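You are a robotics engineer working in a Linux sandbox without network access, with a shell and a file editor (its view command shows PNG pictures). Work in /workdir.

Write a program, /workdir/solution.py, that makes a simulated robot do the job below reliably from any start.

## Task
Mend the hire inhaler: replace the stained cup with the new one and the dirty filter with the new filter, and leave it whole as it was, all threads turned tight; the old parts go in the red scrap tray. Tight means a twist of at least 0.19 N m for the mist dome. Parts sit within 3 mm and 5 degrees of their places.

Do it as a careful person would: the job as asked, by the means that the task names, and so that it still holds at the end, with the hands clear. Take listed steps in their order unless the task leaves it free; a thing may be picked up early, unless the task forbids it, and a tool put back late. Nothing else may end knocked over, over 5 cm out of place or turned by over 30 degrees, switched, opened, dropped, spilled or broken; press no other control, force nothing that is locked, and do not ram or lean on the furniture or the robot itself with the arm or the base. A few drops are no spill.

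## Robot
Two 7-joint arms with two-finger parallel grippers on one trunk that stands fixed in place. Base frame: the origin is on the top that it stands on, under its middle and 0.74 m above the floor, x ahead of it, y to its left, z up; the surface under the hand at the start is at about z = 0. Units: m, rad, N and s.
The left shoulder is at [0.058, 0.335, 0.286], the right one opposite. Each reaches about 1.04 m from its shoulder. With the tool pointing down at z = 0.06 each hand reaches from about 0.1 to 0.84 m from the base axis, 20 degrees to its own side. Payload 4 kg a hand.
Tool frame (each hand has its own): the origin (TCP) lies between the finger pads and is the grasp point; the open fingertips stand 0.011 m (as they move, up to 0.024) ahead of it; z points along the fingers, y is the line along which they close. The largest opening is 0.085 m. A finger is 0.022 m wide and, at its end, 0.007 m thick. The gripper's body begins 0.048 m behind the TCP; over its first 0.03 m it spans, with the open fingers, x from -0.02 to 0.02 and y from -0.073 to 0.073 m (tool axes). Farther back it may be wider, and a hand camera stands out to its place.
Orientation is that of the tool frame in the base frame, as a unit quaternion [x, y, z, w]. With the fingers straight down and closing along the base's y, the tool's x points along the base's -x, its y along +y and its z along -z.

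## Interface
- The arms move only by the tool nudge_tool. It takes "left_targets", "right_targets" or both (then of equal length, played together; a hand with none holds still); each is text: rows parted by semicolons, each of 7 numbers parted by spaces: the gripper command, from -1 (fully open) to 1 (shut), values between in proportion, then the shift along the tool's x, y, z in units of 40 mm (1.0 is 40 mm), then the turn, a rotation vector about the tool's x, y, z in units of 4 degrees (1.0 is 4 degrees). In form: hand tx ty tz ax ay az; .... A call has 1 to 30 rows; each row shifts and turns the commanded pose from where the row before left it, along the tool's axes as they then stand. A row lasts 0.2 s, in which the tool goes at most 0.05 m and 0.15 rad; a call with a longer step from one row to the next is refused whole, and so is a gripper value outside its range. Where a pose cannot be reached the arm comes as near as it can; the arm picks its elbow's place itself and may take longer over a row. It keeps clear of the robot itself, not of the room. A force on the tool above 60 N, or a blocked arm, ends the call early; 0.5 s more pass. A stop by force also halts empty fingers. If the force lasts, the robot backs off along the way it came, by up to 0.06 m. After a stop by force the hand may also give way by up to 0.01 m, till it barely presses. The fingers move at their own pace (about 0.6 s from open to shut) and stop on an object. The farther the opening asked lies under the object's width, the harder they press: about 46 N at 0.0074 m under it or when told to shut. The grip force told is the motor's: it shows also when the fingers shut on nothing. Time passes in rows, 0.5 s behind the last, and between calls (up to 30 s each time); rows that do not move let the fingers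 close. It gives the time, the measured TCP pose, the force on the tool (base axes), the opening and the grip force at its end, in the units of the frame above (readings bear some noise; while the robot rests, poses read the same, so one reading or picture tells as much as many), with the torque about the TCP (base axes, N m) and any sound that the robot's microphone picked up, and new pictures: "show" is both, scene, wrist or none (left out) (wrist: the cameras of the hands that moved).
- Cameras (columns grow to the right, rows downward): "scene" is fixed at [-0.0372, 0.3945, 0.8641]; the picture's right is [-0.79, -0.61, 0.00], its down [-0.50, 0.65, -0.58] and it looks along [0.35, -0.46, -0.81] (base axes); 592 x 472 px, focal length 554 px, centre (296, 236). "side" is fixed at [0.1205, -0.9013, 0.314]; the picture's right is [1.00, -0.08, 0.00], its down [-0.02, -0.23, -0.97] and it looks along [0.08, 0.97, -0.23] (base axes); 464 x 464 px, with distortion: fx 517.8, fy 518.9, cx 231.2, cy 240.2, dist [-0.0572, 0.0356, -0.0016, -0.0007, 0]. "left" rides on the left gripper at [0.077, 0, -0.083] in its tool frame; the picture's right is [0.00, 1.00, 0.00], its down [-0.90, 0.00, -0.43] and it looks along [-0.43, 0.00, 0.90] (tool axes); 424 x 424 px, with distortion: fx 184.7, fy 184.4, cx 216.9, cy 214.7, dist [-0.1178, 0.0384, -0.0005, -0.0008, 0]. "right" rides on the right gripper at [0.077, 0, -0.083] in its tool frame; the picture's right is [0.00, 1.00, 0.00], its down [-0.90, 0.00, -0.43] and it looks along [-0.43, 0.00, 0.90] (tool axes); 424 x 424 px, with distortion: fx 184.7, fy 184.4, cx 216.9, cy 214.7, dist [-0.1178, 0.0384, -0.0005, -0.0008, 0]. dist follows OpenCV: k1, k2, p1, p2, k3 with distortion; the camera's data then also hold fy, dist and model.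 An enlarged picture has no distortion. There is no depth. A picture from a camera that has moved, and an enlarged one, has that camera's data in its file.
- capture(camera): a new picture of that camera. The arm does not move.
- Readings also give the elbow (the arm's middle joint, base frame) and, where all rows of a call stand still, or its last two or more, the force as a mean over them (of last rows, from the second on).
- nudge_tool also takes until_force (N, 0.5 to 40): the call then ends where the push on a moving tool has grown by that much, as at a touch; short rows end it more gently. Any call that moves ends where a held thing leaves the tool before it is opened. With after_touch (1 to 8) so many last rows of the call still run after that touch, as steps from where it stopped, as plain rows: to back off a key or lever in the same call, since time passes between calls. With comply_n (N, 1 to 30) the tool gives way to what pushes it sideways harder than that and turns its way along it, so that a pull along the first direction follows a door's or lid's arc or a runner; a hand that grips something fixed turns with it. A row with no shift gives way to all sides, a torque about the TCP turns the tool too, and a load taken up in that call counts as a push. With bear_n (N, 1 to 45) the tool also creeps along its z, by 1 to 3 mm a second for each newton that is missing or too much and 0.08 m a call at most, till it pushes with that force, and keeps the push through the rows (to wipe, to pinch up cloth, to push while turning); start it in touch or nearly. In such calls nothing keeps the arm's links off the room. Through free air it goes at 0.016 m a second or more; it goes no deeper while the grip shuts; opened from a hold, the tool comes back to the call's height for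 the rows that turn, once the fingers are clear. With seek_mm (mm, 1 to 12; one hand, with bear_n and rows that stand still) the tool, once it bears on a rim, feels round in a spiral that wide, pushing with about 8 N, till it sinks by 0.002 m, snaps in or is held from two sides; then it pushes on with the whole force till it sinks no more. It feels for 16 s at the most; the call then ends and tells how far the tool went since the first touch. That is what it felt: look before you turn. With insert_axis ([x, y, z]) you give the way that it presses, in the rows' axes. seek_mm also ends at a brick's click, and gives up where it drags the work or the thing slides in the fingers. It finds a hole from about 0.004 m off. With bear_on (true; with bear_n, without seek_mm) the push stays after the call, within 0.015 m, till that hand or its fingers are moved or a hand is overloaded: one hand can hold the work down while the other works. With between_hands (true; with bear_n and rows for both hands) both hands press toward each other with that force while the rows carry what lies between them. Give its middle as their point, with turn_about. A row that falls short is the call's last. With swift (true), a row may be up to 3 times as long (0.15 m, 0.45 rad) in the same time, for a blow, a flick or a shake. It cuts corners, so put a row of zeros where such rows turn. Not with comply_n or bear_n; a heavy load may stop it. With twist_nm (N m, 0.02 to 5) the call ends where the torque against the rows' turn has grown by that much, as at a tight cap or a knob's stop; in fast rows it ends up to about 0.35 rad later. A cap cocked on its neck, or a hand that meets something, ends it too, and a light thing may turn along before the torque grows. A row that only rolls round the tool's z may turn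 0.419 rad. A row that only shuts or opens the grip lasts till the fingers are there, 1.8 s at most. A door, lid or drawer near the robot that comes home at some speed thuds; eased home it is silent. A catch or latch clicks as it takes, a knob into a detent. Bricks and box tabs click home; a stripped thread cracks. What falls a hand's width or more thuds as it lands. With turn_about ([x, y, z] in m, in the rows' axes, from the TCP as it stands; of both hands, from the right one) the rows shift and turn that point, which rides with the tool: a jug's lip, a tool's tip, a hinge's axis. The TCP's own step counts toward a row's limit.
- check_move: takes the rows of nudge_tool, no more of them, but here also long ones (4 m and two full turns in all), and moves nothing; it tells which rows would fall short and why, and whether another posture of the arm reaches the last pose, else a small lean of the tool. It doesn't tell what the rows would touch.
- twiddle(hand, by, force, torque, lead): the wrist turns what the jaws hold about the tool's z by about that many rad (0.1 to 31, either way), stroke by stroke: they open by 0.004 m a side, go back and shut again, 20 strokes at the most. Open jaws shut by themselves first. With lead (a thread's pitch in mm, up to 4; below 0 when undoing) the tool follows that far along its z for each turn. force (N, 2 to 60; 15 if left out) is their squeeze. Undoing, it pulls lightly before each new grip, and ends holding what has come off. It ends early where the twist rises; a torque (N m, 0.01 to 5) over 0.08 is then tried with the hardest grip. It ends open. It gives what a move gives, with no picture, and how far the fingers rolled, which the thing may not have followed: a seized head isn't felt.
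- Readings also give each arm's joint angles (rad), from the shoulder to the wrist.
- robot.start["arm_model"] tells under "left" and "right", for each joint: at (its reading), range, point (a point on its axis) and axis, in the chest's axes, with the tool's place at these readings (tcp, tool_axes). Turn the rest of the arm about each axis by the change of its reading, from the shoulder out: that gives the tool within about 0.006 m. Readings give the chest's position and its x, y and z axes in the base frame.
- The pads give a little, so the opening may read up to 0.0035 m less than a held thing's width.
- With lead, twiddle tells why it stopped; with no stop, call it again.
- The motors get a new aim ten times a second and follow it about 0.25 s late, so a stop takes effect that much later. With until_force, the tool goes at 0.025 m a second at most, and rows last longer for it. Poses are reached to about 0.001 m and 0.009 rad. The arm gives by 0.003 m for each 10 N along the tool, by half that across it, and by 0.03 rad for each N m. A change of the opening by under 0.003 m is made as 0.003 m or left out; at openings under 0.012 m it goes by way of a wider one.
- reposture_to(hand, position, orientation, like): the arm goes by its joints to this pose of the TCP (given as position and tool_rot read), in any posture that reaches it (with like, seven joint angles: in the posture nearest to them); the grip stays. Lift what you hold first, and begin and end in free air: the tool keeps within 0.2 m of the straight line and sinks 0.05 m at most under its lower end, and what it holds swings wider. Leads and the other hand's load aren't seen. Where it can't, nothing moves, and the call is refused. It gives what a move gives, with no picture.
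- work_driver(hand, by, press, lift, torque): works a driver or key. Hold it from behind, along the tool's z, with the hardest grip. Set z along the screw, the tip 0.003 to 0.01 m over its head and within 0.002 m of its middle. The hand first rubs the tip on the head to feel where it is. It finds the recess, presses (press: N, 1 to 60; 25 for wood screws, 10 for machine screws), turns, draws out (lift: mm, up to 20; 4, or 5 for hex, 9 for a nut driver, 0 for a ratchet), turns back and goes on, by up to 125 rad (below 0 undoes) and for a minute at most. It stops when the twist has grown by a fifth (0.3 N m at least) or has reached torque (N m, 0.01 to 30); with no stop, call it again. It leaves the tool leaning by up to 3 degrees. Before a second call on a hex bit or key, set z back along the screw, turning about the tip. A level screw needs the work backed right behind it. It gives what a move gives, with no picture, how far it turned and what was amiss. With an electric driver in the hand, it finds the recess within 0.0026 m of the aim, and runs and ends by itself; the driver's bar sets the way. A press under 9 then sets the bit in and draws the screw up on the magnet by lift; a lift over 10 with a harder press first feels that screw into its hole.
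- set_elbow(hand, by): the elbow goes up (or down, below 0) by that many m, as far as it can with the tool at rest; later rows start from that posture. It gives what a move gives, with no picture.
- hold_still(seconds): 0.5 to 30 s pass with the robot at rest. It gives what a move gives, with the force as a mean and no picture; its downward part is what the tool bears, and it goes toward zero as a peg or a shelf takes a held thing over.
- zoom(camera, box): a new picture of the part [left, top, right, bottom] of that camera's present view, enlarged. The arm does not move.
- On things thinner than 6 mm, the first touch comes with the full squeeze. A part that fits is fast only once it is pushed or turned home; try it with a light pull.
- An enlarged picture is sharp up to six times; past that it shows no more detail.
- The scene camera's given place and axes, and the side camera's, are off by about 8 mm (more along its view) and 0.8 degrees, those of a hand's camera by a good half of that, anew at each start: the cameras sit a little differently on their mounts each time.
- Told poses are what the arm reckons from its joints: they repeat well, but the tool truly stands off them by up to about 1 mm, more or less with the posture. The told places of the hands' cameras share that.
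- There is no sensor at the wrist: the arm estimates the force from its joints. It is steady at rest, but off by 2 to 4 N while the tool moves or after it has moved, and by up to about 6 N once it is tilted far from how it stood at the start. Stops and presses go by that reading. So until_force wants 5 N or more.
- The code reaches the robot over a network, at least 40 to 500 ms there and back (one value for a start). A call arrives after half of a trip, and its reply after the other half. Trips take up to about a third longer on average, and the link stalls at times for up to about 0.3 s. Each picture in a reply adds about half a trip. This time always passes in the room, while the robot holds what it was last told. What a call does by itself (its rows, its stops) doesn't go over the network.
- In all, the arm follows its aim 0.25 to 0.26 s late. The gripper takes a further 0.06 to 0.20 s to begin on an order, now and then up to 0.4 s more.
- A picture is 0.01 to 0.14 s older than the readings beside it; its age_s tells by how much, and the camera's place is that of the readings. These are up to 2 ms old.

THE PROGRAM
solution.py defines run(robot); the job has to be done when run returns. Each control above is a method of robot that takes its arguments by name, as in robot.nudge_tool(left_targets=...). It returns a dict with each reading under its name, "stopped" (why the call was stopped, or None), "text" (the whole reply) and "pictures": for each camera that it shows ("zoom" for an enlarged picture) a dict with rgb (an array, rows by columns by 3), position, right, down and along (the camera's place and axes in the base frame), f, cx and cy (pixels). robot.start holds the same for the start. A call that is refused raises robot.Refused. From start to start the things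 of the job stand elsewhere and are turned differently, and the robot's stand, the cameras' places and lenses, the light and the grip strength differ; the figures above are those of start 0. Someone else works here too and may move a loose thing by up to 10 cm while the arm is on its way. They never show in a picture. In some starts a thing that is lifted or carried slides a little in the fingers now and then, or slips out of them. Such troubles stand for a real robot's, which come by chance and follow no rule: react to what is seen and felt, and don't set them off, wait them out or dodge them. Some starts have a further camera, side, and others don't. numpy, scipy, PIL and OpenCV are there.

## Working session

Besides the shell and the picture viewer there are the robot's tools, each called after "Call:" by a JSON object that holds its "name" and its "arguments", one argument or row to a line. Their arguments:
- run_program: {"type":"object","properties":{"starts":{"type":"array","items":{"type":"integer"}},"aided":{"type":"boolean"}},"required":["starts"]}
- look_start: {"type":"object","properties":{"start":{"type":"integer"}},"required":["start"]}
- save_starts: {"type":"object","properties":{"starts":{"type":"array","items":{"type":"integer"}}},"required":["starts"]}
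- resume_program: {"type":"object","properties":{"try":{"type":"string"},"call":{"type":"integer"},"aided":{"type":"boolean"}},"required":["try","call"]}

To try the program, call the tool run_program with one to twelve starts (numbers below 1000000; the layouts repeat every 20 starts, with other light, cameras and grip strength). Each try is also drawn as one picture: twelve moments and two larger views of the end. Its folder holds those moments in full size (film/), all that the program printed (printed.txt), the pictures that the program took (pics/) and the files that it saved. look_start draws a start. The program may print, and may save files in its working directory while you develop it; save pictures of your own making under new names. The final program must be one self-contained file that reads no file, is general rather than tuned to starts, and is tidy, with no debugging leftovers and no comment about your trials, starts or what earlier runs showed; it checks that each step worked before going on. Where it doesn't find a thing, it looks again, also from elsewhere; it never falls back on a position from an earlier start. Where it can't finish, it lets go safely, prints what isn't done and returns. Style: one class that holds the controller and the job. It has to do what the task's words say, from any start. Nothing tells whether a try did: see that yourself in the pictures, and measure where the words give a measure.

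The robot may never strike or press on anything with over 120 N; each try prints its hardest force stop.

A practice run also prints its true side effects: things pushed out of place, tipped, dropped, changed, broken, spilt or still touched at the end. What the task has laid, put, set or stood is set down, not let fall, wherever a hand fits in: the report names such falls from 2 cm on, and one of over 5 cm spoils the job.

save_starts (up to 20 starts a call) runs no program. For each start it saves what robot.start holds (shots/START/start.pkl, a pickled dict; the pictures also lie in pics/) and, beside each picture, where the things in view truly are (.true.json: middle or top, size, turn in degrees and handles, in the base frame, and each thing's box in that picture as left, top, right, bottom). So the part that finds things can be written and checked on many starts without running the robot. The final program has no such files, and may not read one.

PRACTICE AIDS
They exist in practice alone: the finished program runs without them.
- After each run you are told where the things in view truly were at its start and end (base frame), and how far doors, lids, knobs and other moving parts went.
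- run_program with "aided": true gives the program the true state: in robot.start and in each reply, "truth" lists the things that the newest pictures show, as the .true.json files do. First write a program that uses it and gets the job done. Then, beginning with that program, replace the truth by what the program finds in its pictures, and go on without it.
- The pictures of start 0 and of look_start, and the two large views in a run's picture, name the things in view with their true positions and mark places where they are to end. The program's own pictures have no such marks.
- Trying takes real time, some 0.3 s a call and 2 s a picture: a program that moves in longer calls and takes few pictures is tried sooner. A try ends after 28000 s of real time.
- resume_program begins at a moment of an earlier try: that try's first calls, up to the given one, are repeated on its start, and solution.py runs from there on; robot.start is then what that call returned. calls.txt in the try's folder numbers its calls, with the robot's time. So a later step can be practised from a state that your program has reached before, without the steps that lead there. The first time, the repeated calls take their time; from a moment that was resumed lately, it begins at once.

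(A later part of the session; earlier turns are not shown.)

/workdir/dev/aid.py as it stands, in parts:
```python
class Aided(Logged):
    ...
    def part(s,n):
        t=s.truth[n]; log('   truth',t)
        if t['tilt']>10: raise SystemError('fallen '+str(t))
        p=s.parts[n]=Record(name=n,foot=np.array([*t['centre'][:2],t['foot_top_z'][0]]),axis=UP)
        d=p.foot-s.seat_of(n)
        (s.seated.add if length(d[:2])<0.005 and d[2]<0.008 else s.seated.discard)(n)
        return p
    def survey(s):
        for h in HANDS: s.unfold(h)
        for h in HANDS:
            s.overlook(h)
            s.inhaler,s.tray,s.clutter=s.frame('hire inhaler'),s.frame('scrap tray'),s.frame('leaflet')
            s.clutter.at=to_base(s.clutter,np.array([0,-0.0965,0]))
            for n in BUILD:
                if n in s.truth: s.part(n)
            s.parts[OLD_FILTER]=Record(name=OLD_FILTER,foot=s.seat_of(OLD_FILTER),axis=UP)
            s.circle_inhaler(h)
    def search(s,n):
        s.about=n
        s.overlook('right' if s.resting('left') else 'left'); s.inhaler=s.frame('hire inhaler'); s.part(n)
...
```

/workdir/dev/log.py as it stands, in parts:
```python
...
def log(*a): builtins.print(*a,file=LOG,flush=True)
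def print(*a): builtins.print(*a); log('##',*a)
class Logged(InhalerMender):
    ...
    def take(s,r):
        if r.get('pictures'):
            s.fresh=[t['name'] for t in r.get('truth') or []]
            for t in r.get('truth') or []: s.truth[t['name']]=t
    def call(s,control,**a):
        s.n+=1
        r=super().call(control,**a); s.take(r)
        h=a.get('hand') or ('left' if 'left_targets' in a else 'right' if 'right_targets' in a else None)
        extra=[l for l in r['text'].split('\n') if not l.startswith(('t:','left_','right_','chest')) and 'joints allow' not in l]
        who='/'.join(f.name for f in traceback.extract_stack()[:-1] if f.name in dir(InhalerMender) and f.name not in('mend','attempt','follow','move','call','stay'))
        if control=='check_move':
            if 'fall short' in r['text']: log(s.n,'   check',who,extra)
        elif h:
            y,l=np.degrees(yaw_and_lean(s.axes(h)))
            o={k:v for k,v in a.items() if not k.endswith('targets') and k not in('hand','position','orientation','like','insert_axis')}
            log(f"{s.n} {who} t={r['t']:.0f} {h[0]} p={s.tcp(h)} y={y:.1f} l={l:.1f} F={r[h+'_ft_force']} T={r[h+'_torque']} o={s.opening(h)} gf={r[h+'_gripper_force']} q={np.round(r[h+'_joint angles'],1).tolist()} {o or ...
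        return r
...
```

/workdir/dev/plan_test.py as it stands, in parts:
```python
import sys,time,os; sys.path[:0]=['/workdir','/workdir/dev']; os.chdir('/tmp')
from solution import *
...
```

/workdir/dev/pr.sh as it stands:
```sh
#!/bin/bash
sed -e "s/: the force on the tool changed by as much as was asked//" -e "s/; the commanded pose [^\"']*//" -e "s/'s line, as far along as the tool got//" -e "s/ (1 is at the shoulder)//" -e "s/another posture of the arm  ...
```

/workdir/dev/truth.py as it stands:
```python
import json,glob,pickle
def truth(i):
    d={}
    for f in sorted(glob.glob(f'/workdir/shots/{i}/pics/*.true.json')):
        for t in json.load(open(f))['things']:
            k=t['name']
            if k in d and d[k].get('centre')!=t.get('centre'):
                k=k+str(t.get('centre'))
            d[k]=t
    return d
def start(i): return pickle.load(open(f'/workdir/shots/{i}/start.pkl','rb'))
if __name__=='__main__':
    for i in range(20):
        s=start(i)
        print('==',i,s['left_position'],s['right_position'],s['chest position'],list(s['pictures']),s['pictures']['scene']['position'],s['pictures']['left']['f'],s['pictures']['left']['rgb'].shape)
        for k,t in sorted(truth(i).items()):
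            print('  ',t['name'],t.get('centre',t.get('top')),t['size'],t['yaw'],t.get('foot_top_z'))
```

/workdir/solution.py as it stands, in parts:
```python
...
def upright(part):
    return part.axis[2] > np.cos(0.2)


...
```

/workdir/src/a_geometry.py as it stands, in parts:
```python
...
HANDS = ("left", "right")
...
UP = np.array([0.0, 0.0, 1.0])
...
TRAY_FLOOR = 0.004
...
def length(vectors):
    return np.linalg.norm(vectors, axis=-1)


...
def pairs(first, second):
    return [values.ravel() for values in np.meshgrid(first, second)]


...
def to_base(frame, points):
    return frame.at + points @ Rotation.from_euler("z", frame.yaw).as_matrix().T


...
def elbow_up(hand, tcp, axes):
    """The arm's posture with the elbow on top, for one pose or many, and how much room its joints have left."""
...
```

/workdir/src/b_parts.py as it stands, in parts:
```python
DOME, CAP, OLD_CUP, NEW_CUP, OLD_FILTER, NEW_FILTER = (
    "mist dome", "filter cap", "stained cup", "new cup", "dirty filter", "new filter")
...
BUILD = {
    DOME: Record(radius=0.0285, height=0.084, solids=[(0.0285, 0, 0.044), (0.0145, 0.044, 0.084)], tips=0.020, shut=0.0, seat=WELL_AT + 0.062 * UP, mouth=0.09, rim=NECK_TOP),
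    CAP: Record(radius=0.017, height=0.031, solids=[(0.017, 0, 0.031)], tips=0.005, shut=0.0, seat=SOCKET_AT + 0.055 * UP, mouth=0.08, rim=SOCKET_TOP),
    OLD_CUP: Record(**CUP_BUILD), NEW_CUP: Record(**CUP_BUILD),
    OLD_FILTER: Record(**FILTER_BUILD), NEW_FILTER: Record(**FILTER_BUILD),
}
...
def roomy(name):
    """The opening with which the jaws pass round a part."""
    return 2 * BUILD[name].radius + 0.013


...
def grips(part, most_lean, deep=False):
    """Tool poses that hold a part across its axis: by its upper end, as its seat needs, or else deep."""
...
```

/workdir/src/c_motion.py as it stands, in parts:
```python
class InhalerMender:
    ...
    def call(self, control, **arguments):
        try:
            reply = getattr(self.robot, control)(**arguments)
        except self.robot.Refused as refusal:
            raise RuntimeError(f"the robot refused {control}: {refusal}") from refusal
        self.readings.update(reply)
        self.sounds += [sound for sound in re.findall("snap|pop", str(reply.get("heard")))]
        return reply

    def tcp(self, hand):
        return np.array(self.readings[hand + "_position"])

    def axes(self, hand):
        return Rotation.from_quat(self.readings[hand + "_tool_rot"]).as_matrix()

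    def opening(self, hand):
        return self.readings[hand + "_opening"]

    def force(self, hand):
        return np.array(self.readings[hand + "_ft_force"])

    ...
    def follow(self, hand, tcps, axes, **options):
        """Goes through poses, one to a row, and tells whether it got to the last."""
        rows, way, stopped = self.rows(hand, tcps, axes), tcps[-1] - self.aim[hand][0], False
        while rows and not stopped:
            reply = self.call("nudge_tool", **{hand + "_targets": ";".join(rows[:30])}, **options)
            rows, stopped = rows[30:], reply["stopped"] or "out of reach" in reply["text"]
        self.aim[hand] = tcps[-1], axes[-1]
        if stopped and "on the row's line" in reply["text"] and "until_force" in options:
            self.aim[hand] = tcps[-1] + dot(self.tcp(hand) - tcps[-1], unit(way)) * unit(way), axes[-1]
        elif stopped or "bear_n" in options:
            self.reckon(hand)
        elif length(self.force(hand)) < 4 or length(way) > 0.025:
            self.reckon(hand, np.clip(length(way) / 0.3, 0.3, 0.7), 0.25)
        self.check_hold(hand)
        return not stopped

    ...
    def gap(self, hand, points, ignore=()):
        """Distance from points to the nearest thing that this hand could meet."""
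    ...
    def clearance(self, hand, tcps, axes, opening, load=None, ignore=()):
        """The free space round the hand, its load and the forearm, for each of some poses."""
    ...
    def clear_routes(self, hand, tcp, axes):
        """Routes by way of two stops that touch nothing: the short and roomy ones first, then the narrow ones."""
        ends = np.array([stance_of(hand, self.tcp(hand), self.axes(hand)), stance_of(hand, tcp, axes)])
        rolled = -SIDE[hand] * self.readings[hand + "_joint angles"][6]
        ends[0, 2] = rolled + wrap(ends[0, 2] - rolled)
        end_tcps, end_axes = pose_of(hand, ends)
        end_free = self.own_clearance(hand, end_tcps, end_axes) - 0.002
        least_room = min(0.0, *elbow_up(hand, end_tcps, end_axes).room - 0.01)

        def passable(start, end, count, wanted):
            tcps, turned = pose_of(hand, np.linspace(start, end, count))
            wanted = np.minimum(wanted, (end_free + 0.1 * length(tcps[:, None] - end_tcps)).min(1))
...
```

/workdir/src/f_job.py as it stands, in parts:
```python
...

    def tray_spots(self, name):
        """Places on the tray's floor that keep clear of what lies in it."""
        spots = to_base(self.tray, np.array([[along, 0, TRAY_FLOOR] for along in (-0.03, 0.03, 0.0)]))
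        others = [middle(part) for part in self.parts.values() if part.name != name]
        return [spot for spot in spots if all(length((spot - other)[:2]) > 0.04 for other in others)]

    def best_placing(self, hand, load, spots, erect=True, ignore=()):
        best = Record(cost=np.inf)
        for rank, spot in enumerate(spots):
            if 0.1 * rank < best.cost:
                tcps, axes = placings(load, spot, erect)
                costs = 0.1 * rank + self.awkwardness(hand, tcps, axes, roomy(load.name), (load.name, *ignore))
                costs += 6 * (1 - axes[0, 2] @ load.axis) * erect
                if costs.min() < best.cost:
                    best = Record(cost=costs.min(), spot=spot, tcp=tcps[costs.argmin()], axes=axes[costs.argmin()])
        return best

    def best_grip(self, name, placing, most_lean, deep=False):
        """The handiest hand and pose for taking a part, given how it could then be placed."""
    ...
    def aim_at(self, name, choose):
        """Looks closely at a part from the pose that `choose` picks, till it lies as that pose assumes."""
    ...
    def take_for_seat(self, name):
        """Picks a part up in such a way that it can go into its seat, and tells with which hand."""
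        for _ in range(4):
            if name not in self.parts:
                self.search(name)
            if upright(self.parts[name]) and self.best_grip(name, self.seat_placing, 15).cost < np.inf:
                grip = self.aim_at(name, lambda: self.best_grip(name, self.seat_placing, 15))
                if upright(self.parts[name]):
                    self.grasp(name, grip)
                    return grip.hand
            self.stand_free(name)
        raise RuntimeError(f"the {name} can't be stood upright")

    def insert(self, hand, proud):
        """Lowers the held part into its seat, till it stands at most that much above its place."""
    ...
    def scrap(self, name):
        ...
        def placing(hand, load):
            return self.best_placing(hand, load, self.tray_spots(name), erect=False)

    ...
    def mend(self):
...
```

```bash
cd /workdir && python3 - <<'E'
p='src/c_motion.py'; s=open(p).read()
s=s.replace('''        self.sounds += [sound for sound in re.findall("snap|pop", str(reply.get("heard")))]''','''        self.sounds += re.findall("snap|pop", " ".join(re.findall("heard:.*", reply["text"])))''')
open(p,'w').write(s)
E
cat > dev/mock.py <<'E'
# kinematic mock: exercises planning on all layouts
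import sys,time,os; sys.path[:0]=['/workdir','/workdir/dev']; os.chdir('/tmp')
import glob
src=''.join(open(f).read() for f in sorted(glob.glob('/workdir/src/*.py'))+['/workdir/dev/log.py','/workdir/dev/aid.py'])
open('/tmp/mocksol.py','w').write(src); sys.path.insert(0,'/tmp')
from mocksol import *
from truth import truth,start
class Rob:
    class Refused(Exception): pass
    def __init__(r,i):
        r.start=start(i); r.T=truth(i); r.t=0
        r.p={h:np.array(r.start[h+'_position']) for h in HANDS}; r.R={h:Rotation.from_quat(r.start[h+'_tool_rot']).as_matrix() for h in HANDS}
        r.o={h:0.085 for h in HANDS}; r.h={h:None for h in HANDS}; r.minroom=9
        inh=Record(at=np.array([*r.T['hire inhaler']['centre'][:2],0.]),yaw=np.radians(r.T['hire inhaler']['yaw']))
        for n in (DOME,CAP,OLD_CUP,OLD_FILTER): r.put(n,to_base(inh,BUILD[n].seat))
        for n,p in((NEW_CUP,[0.2,0.2,0]),(NEW_FILTER,[0.25,0.3,0])):
            if n not in r.T: r.put(n,p)
    def put(r,n,f): r.T[n]=dict(name=n,centre=[f[0],f[1],f[2]+(0.028 if n==DOME else BUILD[n].height/2)],foot_top_z=[f[2],0],tilt=0)
    def rep(r,stopped=None):
        d=dict(stopped=stopped,text='',t=r.t)
        for h in HANDS:
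            a=elbow_up(h,r.p[h],r.R[h])
            d.update({h+'_position':r.p[h].tolist(),h+'_tool_rot':Rotation.from_matrix(r.R[h]).as_quat(),h+'_ft_force':[0,0,0],h+'_torque':[0,0,0.6*bool(r.h[h])],h+'_opening':r.o[h],h+'_gripper_force':0,h+'_joint angles':a.joints,h+'_elbow':a.elbow})
        return d
    def nudge_tool(r,**a):
        h='left' if 'left_targets' in a else 'right'; r.t+=0.8
        for row in a[h+'_targets'].split(';'):
            v=np.array(row.split(),float); r.t+=0.2
            assert length(v[1:4])*0.04<=0.05 and (length(v[4:])*np.radians(4)<=0.15 or (length(v[4:6])<1e-3 and abs(v[6])<6)),row
            r.p[h]=r.p[h]+r.R[h]@v[1:4]*0.04; r.R[h]=r.R[h]@Rotation.from_rotvec(v[4:]*4,degrees=True).as_matrix()
            o=(1-v[0])/2*0.085
            if r.h[h] and o>r.o[h]:
                n=r.h[h][0]; f=r.p[h]+r.R[h]@r.h[h][1]; f[2]=BUILD[n].seat[2] if f[2]>0.03 else 0; r.put(n,f); r.h[h]=None
            if not r.h[h]:
                for n in BUILD:
                    t=r.T[n]; f=np.array([*t['centre'][:2],t['foot_top_z'][0]])
                    if o<2*BUILD[n].radius<r.o[h] and length((f-r.p[h])[:2])<0.02 and r.p[h][2]-f[2]<0.055 and not r.h[h]:
                        r.h[h]=n,(f-r.p[h])@r.R[h]; r.o[h]=2*BUILD[n].radius
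            if r.h[h]: r.put(r.h[h][0],r.p[h]+r.R[h]@r.h[h][1])
            else: r.o[h]=o
            if 'until_force' in a and o==0 and not r.h[h] and r.p[h][2]<0.08: return r.rep('force')
        d=r.rep()
        if a.get('bear_n',0)>=30: d['text']='heard: snap'
        return d
    def check_move(r,**a): return dict(text='ok')
    def set_elbow(r,**a): return r.rep()
    def reposture_to(r,hand,position,orientation,like):
        r.p[hand]=np.array(position); r.R[hand]=Rotation.from_quat(orientation).as_matrix(); return r.rep()
    def capture(r,camera): return dict(text='',pictures={camera:r.start['pictures'][camera]},truth=list(r.T.values()))
    def zoom(r,camera,box): return dict(text='',pictures={'zoom':r.start['pictures'][camera]},truth=list(r.T.values()))
if __name__=='__main__':
  for i in map(int,sys.argv[1:]):
    r=Rob(i)
    lf=min((t for t in r.T.values() if t['name']=='leaflet'),key=lambda t:abs(t['centre'][1]))
    r.T={k:t for k,t in r.T.items() if t['name']!='leaflet'}; r.T['leaflet']=lf
    s=Aided(r); t0=time.time(); print('==',i); s.mend(); print('robot',round(r.t),'cpu',round(time.time()-t0))
E
(python3 dev/mock.py 1 3 0 2 4 5 6 7 8 9 > /tmp/m1.txt 2>&1 &) ; python3 dev/mock.py 10 11 12 13 14 15 16 17 18 19 > /tmp/m2.txt 2>&1; sleep 20; cat /tmp/m1.txt /tmp/m2.txt | uniq -c
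```

```text
      1 == 1
      6 Trouble: the second hand doesn't get to the inhaler's top.
      1 Not done: taking the filter cap off; fitting the new cup; screwing the mist dome on; putting the dirty filter in the tray; fitting the new filter; pressing the filter cap on.
      1 robot 388 cpu 6
      1 == 3
      6 Trouble: the second hand doesn't get to the inhaler's top.
      1 Not done: taking the filter cap off; fitting the new cup; screwing the mist dome on; putting the dirty filter in the tray; fitting the new filter; pressing the filter cap on.
      1 robot 399 cpu 7
      1 == 0
      6 Trouble: the second hand doesn't get to the inhaler's top.
      1 Not done: taking the filter cap off; fitting the new cup; screwing the mist dome on; putting the dirty filter in the tray; fitting the new filter; pressing the filter cap on.
      1 robot 399 cpu 6
      1 == 2
      6 Trouble: the second hand doesn't get to the inhaler's top.
      1 Not done: taking the filter cap off; fitting the new cup; screwing the mist dome on; putting the dirty filter in the tray; fitting the new filter; pressing the filter cap on.
      1 robot 391 cpu 6
      1 == 4
      6 Trouble: the second hand doesn't get to the inhaler's top.
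      1 Not done: taking the filter cap off; fitting the new cup; screwing the mist dome on; putting the dirty filter in the tray; fitting the new filter; pressing the filter cap on.
      1 robot 370 cpu 5
      1 == 5
      6 Trouble: the second hand doesn't get to the inhaler's top.
      1 Not done: taking the filter cap off; fitting the new cup; screwing the mist dome on; putting the dirty filter in the tray; fitting the new filter; pressing the filter cap on.
      1 robot 389 cpu 6
      1 == 6
      6 Trouble: the second hand doesn't get to the inhaler's top.
      1 Not done: taking the filter cap off; fitting the new cup; screwing the mist dome on; putting the dirty filter in the tray; fitting the new filter; pressing the filter cap on.
      1 robot 399 cpu 6
      1 == 7
      6 Trouble: the second hand doesn't get to the inhaler's top.
      1 Not done: taking the filter cap off; fitting the new cup; screwing the mist dome on; putting the dirty filter in the tray; fitting the new filter; pressing the filter cap on.
      1 robot 370 cpu 6
      1 == 8
      6 Trouble: the second hand doesn't get to the inhaler's top.
      1 Not done: taking the filter cap off; fitting the new cup; screwing the mist dome on; putting the dirty filter in the tray; fitting the new filter; pressing the filter cap on.
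      1 robot 366 cpu 5
      1 == 9
      6 Trouble: the second hand doesn't get to the inhaler's top.
      1 Not done: taking the filter cap off; fitting the new cup; screwing the mist dome on; putting the dirty filter in the tray; fitting the new filter; pressing the filter cap on.
      1 robot 365 cpu 6
      1 == 10
      6 Trouble: the second hand doesn't get to the inhaler's top.
      1 Not done: taking the filter cap off; fitting the new cup; screwing the mist dome on; putting the dirty filter in the tray; fitting the new filter; pressing the filter cap on.
      1 robot 423 cpu 8
      1 == 11
      6 Trouble: the second hand doesn't get to the inhaler's top.
      1 Not done: taking the filter cap off; fitting the new cup; screwing the mist dome on; putting the dirty filter in the tray; fitting the new filter; pressing the filter cap on.
      1 robot 366 cpu 6
      1 == 12
      6 Trouble: the second hand doesn't get to the inhaler's top.
      1 Not done: taking the filter cap off; fitting the new cup; screwing the mist dome on; putting the dirty filter in the tray; fitting the new filter; pressing the filter cap on.
      1 robot 372 cpu 5
      1 == 13
      6 Trouble: the second hand doesn't get to the inhaler's top.
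      1 Not done: taking the filter cap off; fitting the new cup; screwing the mist dome on; putting the dirty filter in the tray; fitting the new filter; pressing the filter cap on.
      1 robot 437 cpu 7
      1 == 14
      6 Trouble: the second hand doesn't get to the inhaler's top.
      1 Not done: taking the filter cap off; fitting the new cup; screwing the mist dome on; putting the dirty filter in the tray; fitting the new filter; pressing the filter cap on.
      1 robot 396 cpu 6
      1 == 15
      6 Trouble: the second hand doesn't get to the inhaler's top.
      1 Not done: taking the filter cap off; fitting the new cup; screwing the mist dome on; putting the dirty filter in the tray; fitting the new filter; pressing the filter cap on.
      1 robot 367 cpu 6
      1 == 16
      6 Trouble: the second hand doesn't get to the inhaler's top.
      1 Not done: taking the filter cap off; fitting the new cup; screwing the mist dome on; putting the dirty filter in the tray; fitting the new filter; pressing the filter cap on.
      1 robot 379 cpu 6
      1 == 17
      6 Trouble: the second hand doesn't get to the inhaler's top.
      1 Not done: taking the filter cap off; fitting the new cup; screwing the mist dome on; putting the dirty filter in the tray; fitting the new filter; pressing the filter cap on.
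      1 robot 366 cpu 5
      1 == 18
      6 Trouble: the second hand doesn't get to the inhaler's top.
      1 Not done: taking the filter cap off; fitting the new cup; screwing the mist dome on; putting the dirty filter in the tray; fitting the new filter; pressing the filter cap on.
      1 robot 373 cpu 6
      1 == 19
      6 Trouble: the second hand doesn't get to the inhaler's top.
      1 Not done: taking the filter cap off; fitting the new cup; screwing the mist dome on; putting the dirty filter in the tray; fitting the new filter; pressing the filter cap on.
      1 robot 380 cpu 6
```

```bash
cd /workdir && sed -i "s/            if 'until_force' in a and o==0 and not r.h\[h\] and r.p\[h\]\[2\]<0.08: return r.rep('force')/            if o==0 and not r.h[h] and r.p[h][2]<0.077: r.p[h][2]=0.077; return r.rep('force')/" dev/mock.py && cat > dev/mock.sh <<'E'
#!/bin/bash
cd /workdir
python3 dev/mock.py 1 3 0 2 4 5 6 7 8 9 > /tmp/m1.txt 2>&1 &
sleep 2; python3 dev/mock.py 10 11 12 13 14 15 16 17 18 19 > /tmp/m2.txt 2>&1; wait
cat /tmp/m1.txt /tmp/m2.txt | grep -v tightened | uniq | tr '\n' ' ' | sed 's/== /\n/g' | cut -c1-300
E
chmod +x dev/mock.sh; dev/mock.sh
```

```text
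1 Trouble: neither hand can get at the dirty filter. Not done: putting the dirty filter in the tray; fitting the new filter; pressing the filter cap on. robot 377 cpu 4 
3 Trouble: neither hand can get at the dirty filter. Not done: putting the dirty filter in the tray; fitting the new filter; pressing the filter cap on. robot 387 cpu 5 
0 Trouble: neither hand can get at the dirty filter. Not done: putting the dirty filter in the tray; fitting the new filter; pressing the filter cap on. robot 376 cpu 4 
2 Trouble: neither hand can get at the dirty filter. Not done: putting the dirty filter in the tray; fitting the new filter; pressing the filter cap on. robot 376 cpu 4 
4 Trouble: neither hand can get at the dirty filter. Not done: putting the dirty filter in the tray; fitting the new filter; pressing the filter cap on. robot 359 cpu 4 
5 Trouble: neither hand can get at the dirty filter. Not done: putting the dirty filter in the tray; fitting the new filter; pressing the filter cap on. robot 377 cpu 4 
6 Trouble: neither hand can get at the dirty filter. Not done: putting the dirty filter in the tray; fitting the new filter; pressing the filter cap on. robot 372 cpu 4 
7 Trouble: neither hand can get at the dirty filter. Not done: putting the dirty filter in the tray; fitting the new filter; pressing the filter cap on. robot 355 cpu 4 
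8 Trouble: neither hand can get at the dirty filter. Not done: putting the dirty filter in the tray; fitting the new filter; pressing the filter cap on. robot 370 cpu 4 
9 Trouble: the mist dome doesn't sit in its place. Not done: screwing the mist dome on; putting the dirty filter in the tray; fitting the new filter; pressing the filter cap on. robot 812 cpu 4 
10 Trouble: neither hand can get at the dirty filter. Not done: putting the dirty filter in the tray; fitting the new filter; pressing the filter cap on. robot 367 cpu 4 
11 Trouble: neither hand can get at the dirty filter. Not done: putting the dirty filter in the tray; fitting the new filter; pressing the filter cap on. robot 354 cpu 4 
12 Trouble: neither hand can get at the dirty filter. Not done: putting the dirty filter in the tray; fitting the new filter; pressing the filter cap on. robot 354 cpu 4 
13 Trouble: neither hand can get at the dirty filter. Not done: putting the dirty filter in the tray; fitting the new filter; pressing the filter cap on. robot 386 cpu 4 
14 Trouble: neither hand can get at the dirty filter. Not done: putting the dirty filter in the tray; fitting the new filter; pressing the filter cap on. robot 377 cpu 4 
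15 Trouble: the mist dome doesn't sit in its place. Not done: screwing the mist dome on; putting the dirty filter in the tray; fitting the new filter; pressing the filter cap on. robot 813 cpu 4 
16 Trouble: neither hand can get at the dirty filter. Not done: putting the dirty filter in the tray; fitting the new filter; pressing the filter cap on. robot 357 cpu 4 
17 Trouble: neither hand can get at the dirty filter. Not done: putting the dirty filter in the tray; fitting the new filter; pressing the filter cap on. robot 371 cpu 4 
18 Trouble: neither hand can get at the dirty filter. Not done: putting the dirty filter in the tray; fitting the new filter; pressing the filter cap on. robot 355 cpu 4 
19 Trouble: neither hand can get at the dirty filter. Not done: putting the dirty filter in the tray; fitting the new filter; pressing the filter cap on. robot 355 cpu 4 
```

```bash
cd /workdir && cat > /tmp/dbg.py <<'E'
import sys; sys.path.insert(0,'/workdir/dev')
from mock import *
r=Rob(0)
lf=min((t for t in r.T.values() if t['name']=='leaflet'),key=lambda t:abs(t['centre'][1]))
r.T={k:t for k,t in r.T.items() if t['name']!='leaflet'}; r.T['leaflet']=lf
s=Aided(r); s.mend()
print(s.seated); 
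for p in s.parts.values(): print(p)
t,a,l=grips(s.parts[OLD_FILTER],30)
print(s.clearance('right',t,a,roomy(OLD_FILTER),None,(OLD_FILTER,'seats','other arm')).max())
E
python3 /tmp/dbg.py | tail -9
```

```text
Not done: putting the dirty filter in the tray; fitting the new filter; pressing the filter cap on.
{'dirty filter', 'mist dome', 'new cup'}
namespace(name='dirty filter', foot=array([ 0.3303, -0.0412,  0.052 ]), axis=array([0., 0., 1.]))
namespace(name='new filter', foot=array([0.28 , 0.274, 0.   ]), axis=array([0., 0., 1.]))
namespace(name='stained cup', foot=array([ 0.246, -0.308,  0.   ]), axis=array([0., 0., 1.]))
namespace(name='filter cap', foot=array([ 0.34 , -0.18 , -0.004]), axis=array([0., 0., 1.]))
namespace(name='new cup', foot=array([0.3121, 0.0622, 0.052 ]), axis=array([0., 0., 1.]))
namespace(name='mist dome', foot=array([0.3121, 0.0622, 0.062 ]), axis=array([0., 0., 1.]))
0.017406933843554993
```

```bash
cd /workdir && python3 - <<'E'
p='src/f_job.py'; s=open(p).read()
a=s.index('    def tray_spots'); b=s.index('    def best_placing')
s=s[:a]+'''    def tray_spots(self, hand, name):
        """Places on the tray's floor that keep clear of its walls and of what lies in it."""
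        alongs, acrosses = pairs([-0.025, 0.025, -0.042, 0.042], [0, -0.02, 0.02])
        spots = to_base(self.tray, np.column_stack([alongs, acrosses, 0 * alongs + TRAY_FLOOR]))
        return spots[self.gap(hand, spots + 0.01 * UP, (name, "other arm", "table")) > BUILD[name].height / 2 + 0.006]

'''+s[b:]
s=s.replace("self.tray_spots(name)","self.tray_spots(hand, name)")
open(p,'w').write(s)
E
dev/mock.sh
```

```text
1 The inhaler is mended. robot 480 cpu 7 
3 The inhaler is mended. robot 504 cpu 9 
0 The inhaler is mended. robot 487 cpu 8 
2 The inhaler is mended. robot 475 cpu 7 
4 The inhaler is mended. robot 448 cpu 6 
5 The inhaler is mended. robot 486 cpu 6 
6 The inhaler is mended. robot 473 cpu 7 
7 The inhaler is mended. robot 446 cpu 6 
8 The inhaler is mended. robot 463 cpu 6 
9 Trouble: the mist dome doesn't sit in its place. Not done: screwing the mist dome on; putting the dirty filter in the tray; fitting the new filter; pressing the filter cap on. robot 812 cpu 6 
10 The inhaler is mended. robot 472 cpu 8 
11 The inhaler is mended. robot 445 cpu 6 
12 The inhaler is mended. robot 449 cpu 6 
13 The inhaler is mended. robot 500 cpu 8 
14 The inhaler is mended. robot 471 cpu 6 
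15 Trouble: the mist dome doesn't sit in its place. Not done: screwing the mist dome on; putting the dirty filter in the tray; fitting the new filter; pressing the filter cap on. robot 816 cpu 5 
16 The inhaler is mended. robot 448 cpu 7 
17 The inhaler is mended. robot 464 cpu 6 
18 The inhaler is mended. robot 451 cpu 7 
19 The inhaler is mended. robot 451 cpu 8 
```

```bash
cd /workdir && python3 - <<'E'
p='src/f_job.py'; s=open(p).read()
s=s.replace('''        for _ in range(4):
            if name not in self.parts:
                self.search(name)
            if upright(self.parts[name]) and self.best_grip(name, self.seat_placing, 15).cost < np.inf:
                grip = self.aim_at(name, lambda: self.best_grip(name, self.seat_placing, 15))
''','''        def choose():
            return self.best_grip(name, self.seat_placing, 0 if name == DOME else 15)

        for _ in range(4):
            if name not in self.parts:
                self.search(name)
            if upright(self.parts[name]) and choose().cost < np.inf:
                grip = self.aim_at(name, choose)
''')
open(p,'w').write(s)
E
python3 dev/mock.py 9 15 | uniq | cut -c1-150; cat src/*.py dev/log.py dev/aid.py > solution.py
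```

```text
== 9
The dome was tightened with 0.60 N m. 0.05247974283019473
The inhaler is mended.
robot 460 cpu 6
== 15
The dome was tightened with 0.60 N m. 0.05247762728896545
The inhaler is mended.
robot 457 cpu 5
```

Call:
{"name": "run_program", "arguments": {
  "starts": [41,43,50,29],
  "aided": true
}}

```text
start 41: the program ran to its end; ended at 556 s after 381 calls; force stops 0; side effects: none; picture: runs/021_start41/film.png
truly, at the start (base frame, m): new cup middle [0.159, 0.318, 0.019], turned 54.0 degrees; new filter middle [0.35, 0.206, 0.014], turned -47.0 degrees; mist dome middle [0.331, 0.111, 0.09], turned -90.0 degrees; mouthpiece middle [0.331, 0.111, 0.126], turned -90.0 degrees; filter cap middle [0.331, 0.006, 0.071], turned -90.0 degrees; stained cup middle [0.331, 0.111, 0.071], turned -90.0 degrees; red scrap tray top [0.225, -0.201, 0.004], turned -58.0 degrees; leaflet middle [0.561, 0.208, 0.133], turned -92.0 degrees; hire inhaler middle [0.326, 0.066, 0.037], turned -90.0 degrees; sea salt spray box middle [0.611, 0.482, 0.075], turned -94.0 degrees; scrap tray middle [0.225, -0.201, 0.014], turned -58.0 degrees
truly, at the end (base frame, m): new cup middle [0.331, 0.112, 0.071], turned 162.0 degrees; new filter middle [0.332, 0.006, 0.066], turned 173.0 degrees; mist dome middle [0.331, 0.111, 0.09], turned 46.0 degrees; mouthpiece middle [0.331, 0.111, 0.126], turned 46.0 degrees; filter cap middle [0.331, 0.006, 0.071], turned 1.0 degrees; stained cup middle [0.212, -0.18, 0.023], turned -69.0 degrees; red scrap tray top [0.225, -0.201, 0.004], turned -58.0 degrees; sea salt spray box middle [0.604, 0.567, 0.075], turned -87.0 degrees; sea salt spray box middle [0.611, 0.482, 0.075], turned -94.0 degrees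; wash bottle middle [0.597, -0.384, 0.105], turned -115.0 degrees; box of nitrile gloves middle [0.588, -0.708, 0.033], turned -86.0 degrees; leaflet middle [0.503, 0.888, 0.133], turned -180.0 degrees; leaflet middle [0.561, 0.208, 0.133], turned -92.0 degrees
The dome was tightened with 0.66 N m. 0.06140207639188149
The inhaler is mended.
REAL 642 CPU 9

start 43: the program ran to its end; ended at 568 s after 373 calls; force stops 0; side effects: none; picture: runs/021_start43/film.png
truly, at the start (base frame, m): new cup middle [0.304, -0.007, 0.019], turned 163.0 degrees; new filter middle [0.079, 0.227, 0.014], turned 98.0 degrees; mist dome middle [0.207, 0.076, 0.09], turned -91.0 degrees; mouthpiece middle [0.207, 0.076, 0.126], turned -91.0 degrees; filter cap middle [0.206, -0.029, 0.071], turned -91.0 degrees; stained cup middle [0.207, 0.076, 0.071], turned -91.0 degrees; red scrap tray top [0.209, -0.269, 0.004], turned -108.0 degrees; leaflet middle [0.445, 0.069, 0.133], turned -92.0 degrees; sea salt spray box middle [0.495, 0.441, 0.075], turned -95.0 degrees; sea salt spray box middle [0.49, 0.526, 0.075], turned -88.0 degrees; wash bottle middle [0.463, -0.424, 0.105], turned -116.0 degrees; scrap tray middle [0.209, -0.269, 0.014], turned -108.0 degrees; hire inhaler middle [0.202, 0.031, 0.037], turned -91.0 degrees
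truly, at the end (base frame, m): new cup middle [0.208, 0.075, 0.071], turned -125.0 degrees; new filter middle [0.206, -0.029, 0.066], turned -164.0 degrees; mist dome middle [0.207, 0.076, 0.09], turned 57.0 degrees; mouthpiece middle [0.207, 0.076, 0.126], turned 56.0 degrees; filter cap middle [0.337, -0.059, 0.017], turned 102.0 degrees; stained cup middle [0.218, -0.245, 0.023], turned -101.0 degrees; dirty filter middle [0.201, -0.293, 0.018], turned 38.0 degrees; red scrap tray top [0.209, -0.27, 0.004], turned -108.0 degrees; sea salt spray box middle [0.49, 0.526, 0.075], turned -88.0 degrees; sea salt spray box middle [0.495, 0.441, 0.075], turned -95.0 degrees; hire inhaler middle [0.202, 0.031, 0.037], turned -91.0 degrees; leaflet middle [0.396, 0.849, 0.133], turned 179.0 degrees; leaflet middle [0.515, 0.072, 0.133], turned -89.0 degrees
SLID new cup [ 0.0002  0.0003 -0.0053] 0
The dome was tightened with 0.93 N m. 0.06059821576794273
SLID new filter [0.0005 0.0003 0.0019] 0
Trouble: the filter cap slipped out of the fingers.
_on
    hand = self.take_for_seat(CAP)
  File "solution.py", line 725, in take_for_seat
    self.search(name)
    ~~~~~~~~~~~^^^^^^
  File "solution.py", line 1083, in search
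    s.overlook('right' if s.resting('left') else 'left'); s.inhaler=s.frame('hire inhaler'); s.part(n)
                                                                                             ~~~~~~^^^
  File "solution.py", line 1066, in part
    if t['tilt']>10: raise SystemError('fallen '+str(t))
                     ^^^^^^^^^^^^^^^^^^^^^^^^^^^^^^^^^^^
SystemError: fallen {'name': 'filter cap', 'centre': [0.337, -0.059, 0.017], 'size': [0.034, 0.034, 0.031], 'yaw': 102.0, 'tilt': 90, 'foot_top_z': [-0.006, 0.04]}

REAL 663 CPU 10

start 50: the program ran to its end; ended at 495 s after 385 calls; force stops 0; side effects: none; picture: runs/021_start50/film.png
truly, at the start (base frame, m): new cup middle [0.063, 0.126, 0.019], turned -2.0 degrees; new filter middle [0.078, -0.037, 0.014], turned -16.0 degrees; mist dome middle [0.221, 0.015, 0.09], turned -45.0 degrees; mouthpiece middle [0.221, 0.015, 0.126], turned -45.0 degrees; filter cap middle [0.295, -0.059, 0.071], turned -45.0 degrees; stained cup middle [0.221, 0.015, 0.071], turned -45.0 degrees; red scrap tray top [0.335, -0.337, 0.004], turned -10.0 degrees; leaflet middle [0.36, 0.153, 0.133], turned -39.0 degrees; scrap tray middle [0.335, -0.337, 0.014], turned -10.0 degrees; hire inhaler middle [0.249, -0.02, 0.037], turned -45.0 degrees; wash bottle middle [0.758, -0.15, 0.105], turned -70.0 degrees
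truly, at the end (base frame, m): new cup middle [0.222, 0.016, 0.071], turned -31.0 degrees; new filter middle [0.295, -0.059, 0.066], turned -16.0 degrees; mist dome middle [0.221, 0.016, 0.09], turned -158.0 degrees; mouthpiece middle [0.221, 0.016, 0.126], turned -158.0 degrees; filter cap middle [0.295, -0.059, 0.071], turned 35.0 degrees; stained cup middle [0.361, -0.341, 0.023], turned -75.0 degrees; dirty filter middle [0.311, -0.333, 0.018], turned -105.0 degrees; red scrap tray top [0.335, -0.337, 0.004], turned -10.0 degrees; sea salt spray box middle [0.16, 0.476, 0.075], turned -49.0 degrees; scrap tray middle [0.335, -0.337, 0.014], turned -10.0 degrees; sea salt spray box middle [0.096, 0.532, 0.075], turned -42.0 degrees
The dome was tightened with 0.33 N m. 0.06020252089914333
Trouble: the mist dome isn't tight.
The dome was tightened with 0.43 N m. 0.061499737014015135
The inhaler is mended.
REAL 614 CPU 10

start 29: the program ran to its end; ended at 552 s after 368 calls; force stops 0; side effects: none; picture: runs/021_start29/film.png
truly, at the start (base frame, m): new cup middle [0.367, 0.222, 0.019], turned -113.0 degrees; new filter middle [0.453, 0.241, 0.014], turned -42.0 degrees; mist dome middle [0.39, 0.112, 0.09], turned -91.0 degrees; mouthpiece middle [0.39, 0.112, 0.126], turned -91.0 degrees; filter cap middle [0.389, 0.007, 0.071], turned -91.0 degrees; stained cup middle [0.39, 0.112, 0.071], turned -91.0 degrees; red scrap tray top [0.395, -0.18, 0.004], turned -77.0 degrees; hire inhaler middle [0.385, 0.067, 0.037], turned -91.0 degrees; leaflet middle [0.624, 0.124, 0.133], turned -91.0 degrees; scrap tray middle [0.395, -0.18, 0.014], turned -77.0 degrees; sea salt spray box middle [0.675, 0.479, 0.075], turned -95.0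 degrees; sea salt spray box middle [0.67, 0.564, 0.075], turned -88.0 degrees
truly, at the end (base frame, m): new cup middle [0.391, 0.112, 0.071], turned -82.0 degrees; new filter middle [0.388, 0.007, 0.066], turned -72.0 degrees; mist dome middle [0.39, 0.112, 0.09], turned -137.0 degrees; mouthpiece middle [0.39, 0.112, 0.126], turned -137.0 degrees; filter cap middle [0.389, 0.007, 0.071], turned 50.0 degrees; stained cup middle [0.39, -0.155, 0.023], turned -178.0 degrees; dirty filter middle [0.401, -0.204, 0.018], turned -40.0 degrees; red scrap tray top [0.395, -0.18, 0.004], turned -77.0 degrees; sea salt spray box middle [0.675, 0.479, 0.075], turned -95.0 degrees; wash bottle middle [0.65, -0.387, 0.105], turned -116.0 degrees; box of nitrile gloves middle [0.637, -0.711, 0.033], turned -87.0 degrees
SLID mist dome [ 0.0009  0.     -0.002 ] 1
The dome was tightened with 0.48 N m. 0.06090471961823705
The inhaler is mended.
REAL 617 CPU 8
```

```bash
cd /workdir; W=190 dev/pr.sh runs/021_start50/log.txt | grep -v picture | grep -A32 "put_dome_on/insert/lower " | cut -c1-200 | head -60
```

```text
234 put_dome_on/insert/lower t=301 r p=[0.2215 0.0163 0.1061] y=60.0 l=0.0 F=[0.9, 1.1, -0.4] T=-0.18 o=0.0565 gf=43.7 q=[1.4, 0.5, 0.3, 2.0, -0.2, 0.7, 0.2] {uf: 9} ["stopped in row 9 (righ
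235 put_dome_on/insert/lower/gives_way t=302 r p=[0.2218 0.0159 0.1048] y=60.0 l=0.1 F=[0.8, 1.8, 3.8] T=-0.16 o=0.0565 gf=43.5 q=[1.4, 0.5, 0.3, 2.0, -0.2, 0.7, 0.2]  
236 put_dome_on/insert/lower/ease t=303 r p=[0.2218 0.0159 0.1048] y=60.0 l=0.2 F=[1.2, 2.4, 0.0] T=-0.17 o=0.0565 gf=43.2 q=[1.4, 0.5, 0.3, 2.0, -0.2, 0.7, 0.2]  
237 put_dome_on t=305 r p=[0.2219 0.016  0.1048] y=60.0 l=0.1 F=[0.8, 0.6, 6.9] T=-0.16 o=0.0565 gf=43.6 q=[1.4, 0.5, 0.3, 2.0, -0.2, 0.7, 0.2] {'bear_n': 8} 
238 put_dome_on/screw/roll t=309 r p=[0.2215 0.0158 0.1038] y=-86.5 l=0.1 F=[-2.5, -3.5, 11.5] T=-0.14 o=0.0565 gf=43.6 q=[1.8, 0.6, 1.0, 2.0, -0.7, 0.8, -1.9] {'bear_n': 10, 'twist_nm': 0.7
239 put_dome_on/screw/relax/rise t=310 r p=[0.2215 0.0158 0.1038] y=-86.6 l=0.1 F=[-1.8, -1.9, 4.3] T=-0.16 o=0.0565 gf=43.0 q=[1.8, 0.6, 1.0, 2.0, -0.7, 0.8, -1.9]  
240 put_dome_on/screw/set_jaws t=311 r p=[0.2215 0.0158 0.1037] y=-86.6 l=0.2 F=[0.6, -1.2, 0.9] T=-0.15 o=0.07 gf=0.1 q=[1.8, 0.6, 1.0, 2.0, -0.7, 0.8, -1.9]  
241 put_dome_on/screw/roll t=316 r p=[0.2225 0.0155 0.103 ] y=-143.5 l=0.0 F=[2.0, 0.9, -1.1] T=-0.15 o=0.07 gf=0.1 q=[0.3, 0.9, -1.3, 2.0, 1.0, 1.1, 1.6]  
242 put_dome_on/screw t=317 r p=[0.2222 0.0154 0.1031] y=-143.7 l=0.0 F=[1.9, 0.9, -1.0] T=-0.16 o=0.07 gf=0.1 q=[0.3, 0.9, -1.3, 2.0, 1.0, 1.1, 1.6]  
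243 put_dome_on/screw t=318 r p=[0.2211 0.0153 0.1039] y=-143.3 l=-0.2 F=[2.3, 1.4, -2.0] T=-0.14 o=0.07 gf=0.0 q=[0.3, 0.9, -1.3, 2.0, 1.0, 1.2, 1.6]  
244 put_dome_on/screw/set_jaws t=319 r p=[0.2216 0.0161 0.1042] y=-143.3 l=-0.0 F=[2.7, 2.4, -0.8] T=-0.15 o=0.0568 gf=43.5 q=[0.3, 0.9, -1.3, 2.0, 1.0, 1.2, 1.6]  
245 put_dome_on/screw/roll t=328 r p=[0.2214 0.0162 0.1015] y=-87.0 l=0.1 F=[-0.3, -0.4, 12.8] T=0.18 o=0.0568 gf=43.4 q=[1.2, 0.5, 0.1, 2.0, -0.1, 0.7, -2.6] {'bear_n': 10, 'twist_nm': 0.7}
246 put_dome_on/screw/relax/rise t=329 r p=[0.2214 0.0162 0.1016] y=-87.1 l=0.0 F=[0.6, 2.2, 3.9] T=0.13 o=0.0568 gf=43.6 q=[1.2, 0.5, 0.1, 2.0, -0.1, 0.7, -2.6]  
247 put_dome_on/screw/set_jaws t=331 r p=[0.2215 0.015  0.1007] y=-87.1 l=0.0 F=[-1.1, 0.8, 0.9] T=0.11 o=0.0705 gf=0.1 q=[1.2, 0.5, 0.1, 2.0, -0.1, 0.7, -2.6]  
248 put_dome_on/screw/roll t=335 r p=[0.2221 0.0156 0.1012] y=-143.2 l=-0.1 F=[1.7, -0.7, -1.0] T=-0.1 o=0.0705 gf=0.0 q=[0.3, 1.1, -1.5, 2.0, 1.2, 1.4, 1.5]  
249 put_dome_on/screw t=336 r p=[0.2217 0.0153 0.1009] y=-143.5 l=-0.1 F=[1.1, -0.9, -0.2] T=-0.13 o=0.0705 gf=0.1 q=[0.3, 1.1, -1.5, 2.0, 1.2, 1.4, 1.5]  
250 put_dome_on/screw t=337 r p=[0.2217 0.0153 0.1009] y=-143.5 l=-0.1 F=[1.1, -0.9, -0.4] T=-0.13 o=0.0705 gf=0.1 q=[0.3, 1.1, -1.5, 2.0, 1.2, 1.4, 1.5]  
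251 put_dome_on/screw/set_jaws t=339 r p=[0.2209 0.0154 0.1017] y=-142.9 l=-0.2 F=[0.7, 0.0, -2.8] T=-0.15 o=0.0568 gf=44.2 q=[0.3, 1.1, -1.5, 2.0, 1.2, 1.4, 1.5]  
252 put_dome_on/screw/roll t=340 r p=[0.2207 0.0158 0.1014] y=-175.0 l=-0.2 F=[-2.1, -1.9, 10.4] T=-0.04 o=0.0568 gf=43.6 q=[0.3, 1.0, -1.4, 2.0, 1.1, 1.2, 1.0] {'bear_n': 10, 'twist_nm': 0.
253 put_dome_on/screw/roll t=347 r p=[0.2208 0.0165 0.1008] y=117.1 l=-0.1 F=[-2.4, 1.6, 10.5] T=0.34 o=0.0568 gf=43.1 q=[0.4, 0.8, -1.2, 2.0, 0.9, 1.0, -0.0] {'bear_n': 12, 'twist_nm': 0.6}
254 put_dome_on/screw/roll t=350 r p=[0.2214 0.0148 0.0987] y=96.6 l=0.2 F=[0.7, 0.7, -1.2] T=-0.2 o=0.0553 gf=37.3 q=[0.4, 0.8, -1.1, 2.0, 0.9, 0.9, -0.3] {'bear_n': 12, 'twist_nm': 0.6} ['
255 put_dome_on/roll t=351 r p=[0.2213 0.0148 0.0986] y=96.1 l=0.2 F=[0.7, -3.1, 15.3] T=0.22 o=0.0553 gf=37.0 q=[0.4, 0.8, -1.1, 2.0, 0.9, 0.9, -0.3] {'bear_n': 12} 
256 put_dome_on/relax/rise t=352 r p=[0.2213 0.0148 0.0986] y=95.9 l=0.2 F=[1.3, 0.2, 3.0] T=0.27 o=0.0553 gf=36.9 q=[0.4, 0.8, -1.1, 2.0, 0.9, 0.9, -0.3]  
257 put_dome_on/release/set_jaws t=353 r p=[0.2216 0.0146 0.0981] y=94.9 l=0.1 F=[3.3, -1.4, 1.8] T=-0.06 o=0.0705 gf=0.1 q=[0.4, 0.8, -1.1, 2.0, 0.9, 0.9, -0.3]  
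258 put_dome_on/release/rise t=355 r p=[0.2209 0.0148 0.1861] y=94.9 l=0.0 F=[-0.4, -0.2, -1.3] T=-0.11 o=0.0705 gf=0.0 q=[0.3, 0.6, -1.2, 1.9, 0.7, 1.1, -0.2]  
## The dome was tightened with 0.33 N m. 0.06020252089914333
## Trouble: the mist dome isn't tight.
260 put_dome_on/take_for_seat/aim_at/peer/travel t=358 r p=[ 0.162  -0.0339  0.1902] y=39.7 l=-0.1 F=[2.3, 1.2, -1.8] T=-0.13 o=0.0705 gf=0.1 q=[0.4, 0.3, -1.1, 2.1, 0.4, 0.9, -1.0]  
   truth {'name': 'mist dome', 'centre': [0.221, 0.016, 0.09], 'yaw': -158.0, 'tilt': 0, 'foot_top_z': [0.062, 0.118]}
264 put_dome_on/take_for_seat/grasp/travel t=360 r p=[0.221  0.0154 0.1911] y=39.3 l=0.0 F=[-0.6, -0.5, -0.8] T=0.02 o=0.0705 gf=0.1 q=[0.4, 0.5, -1.0, 1.9, 0.5, 1.0, -0.9]  
265 put_dome_on/take_for_seat/grasp t=361 r p=[0.2214 0.0157 0.1767] y=39.8 l=0.0 F=[1.5, -0.9, 0.2] T=0.02 o=0.0705 gf=0.1 q=[0.4, 0.5, -1.0, 1.9, 0.5, 1.0, -0.9]  
267 put_dome_on/take_for_seat/grasp/lower t=365 r p=[0.2209 0.0157 0.1007] y=39.8 l=0.0 F=[1.3, 0.4, 1.6] T=-0.05 o=0.0705 gf=0.0 q=[0.5, 0.6, -0.8, 2.0, 0.7, 0.8, -1.1] {uf: 7} 
268 put_dome_on/take_for_seat/grasp/lower/ease t=366 r p=[0.221  0.0157 0.0999] y=39.8 l=-0.1 F=[0.8, 0.5, 1.3] T=-0.06 o=0.0705 gf=0.1 q=[0.6, 0.6, -0.8, 2.0, 0.7, 0.8, -1.1]  
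```

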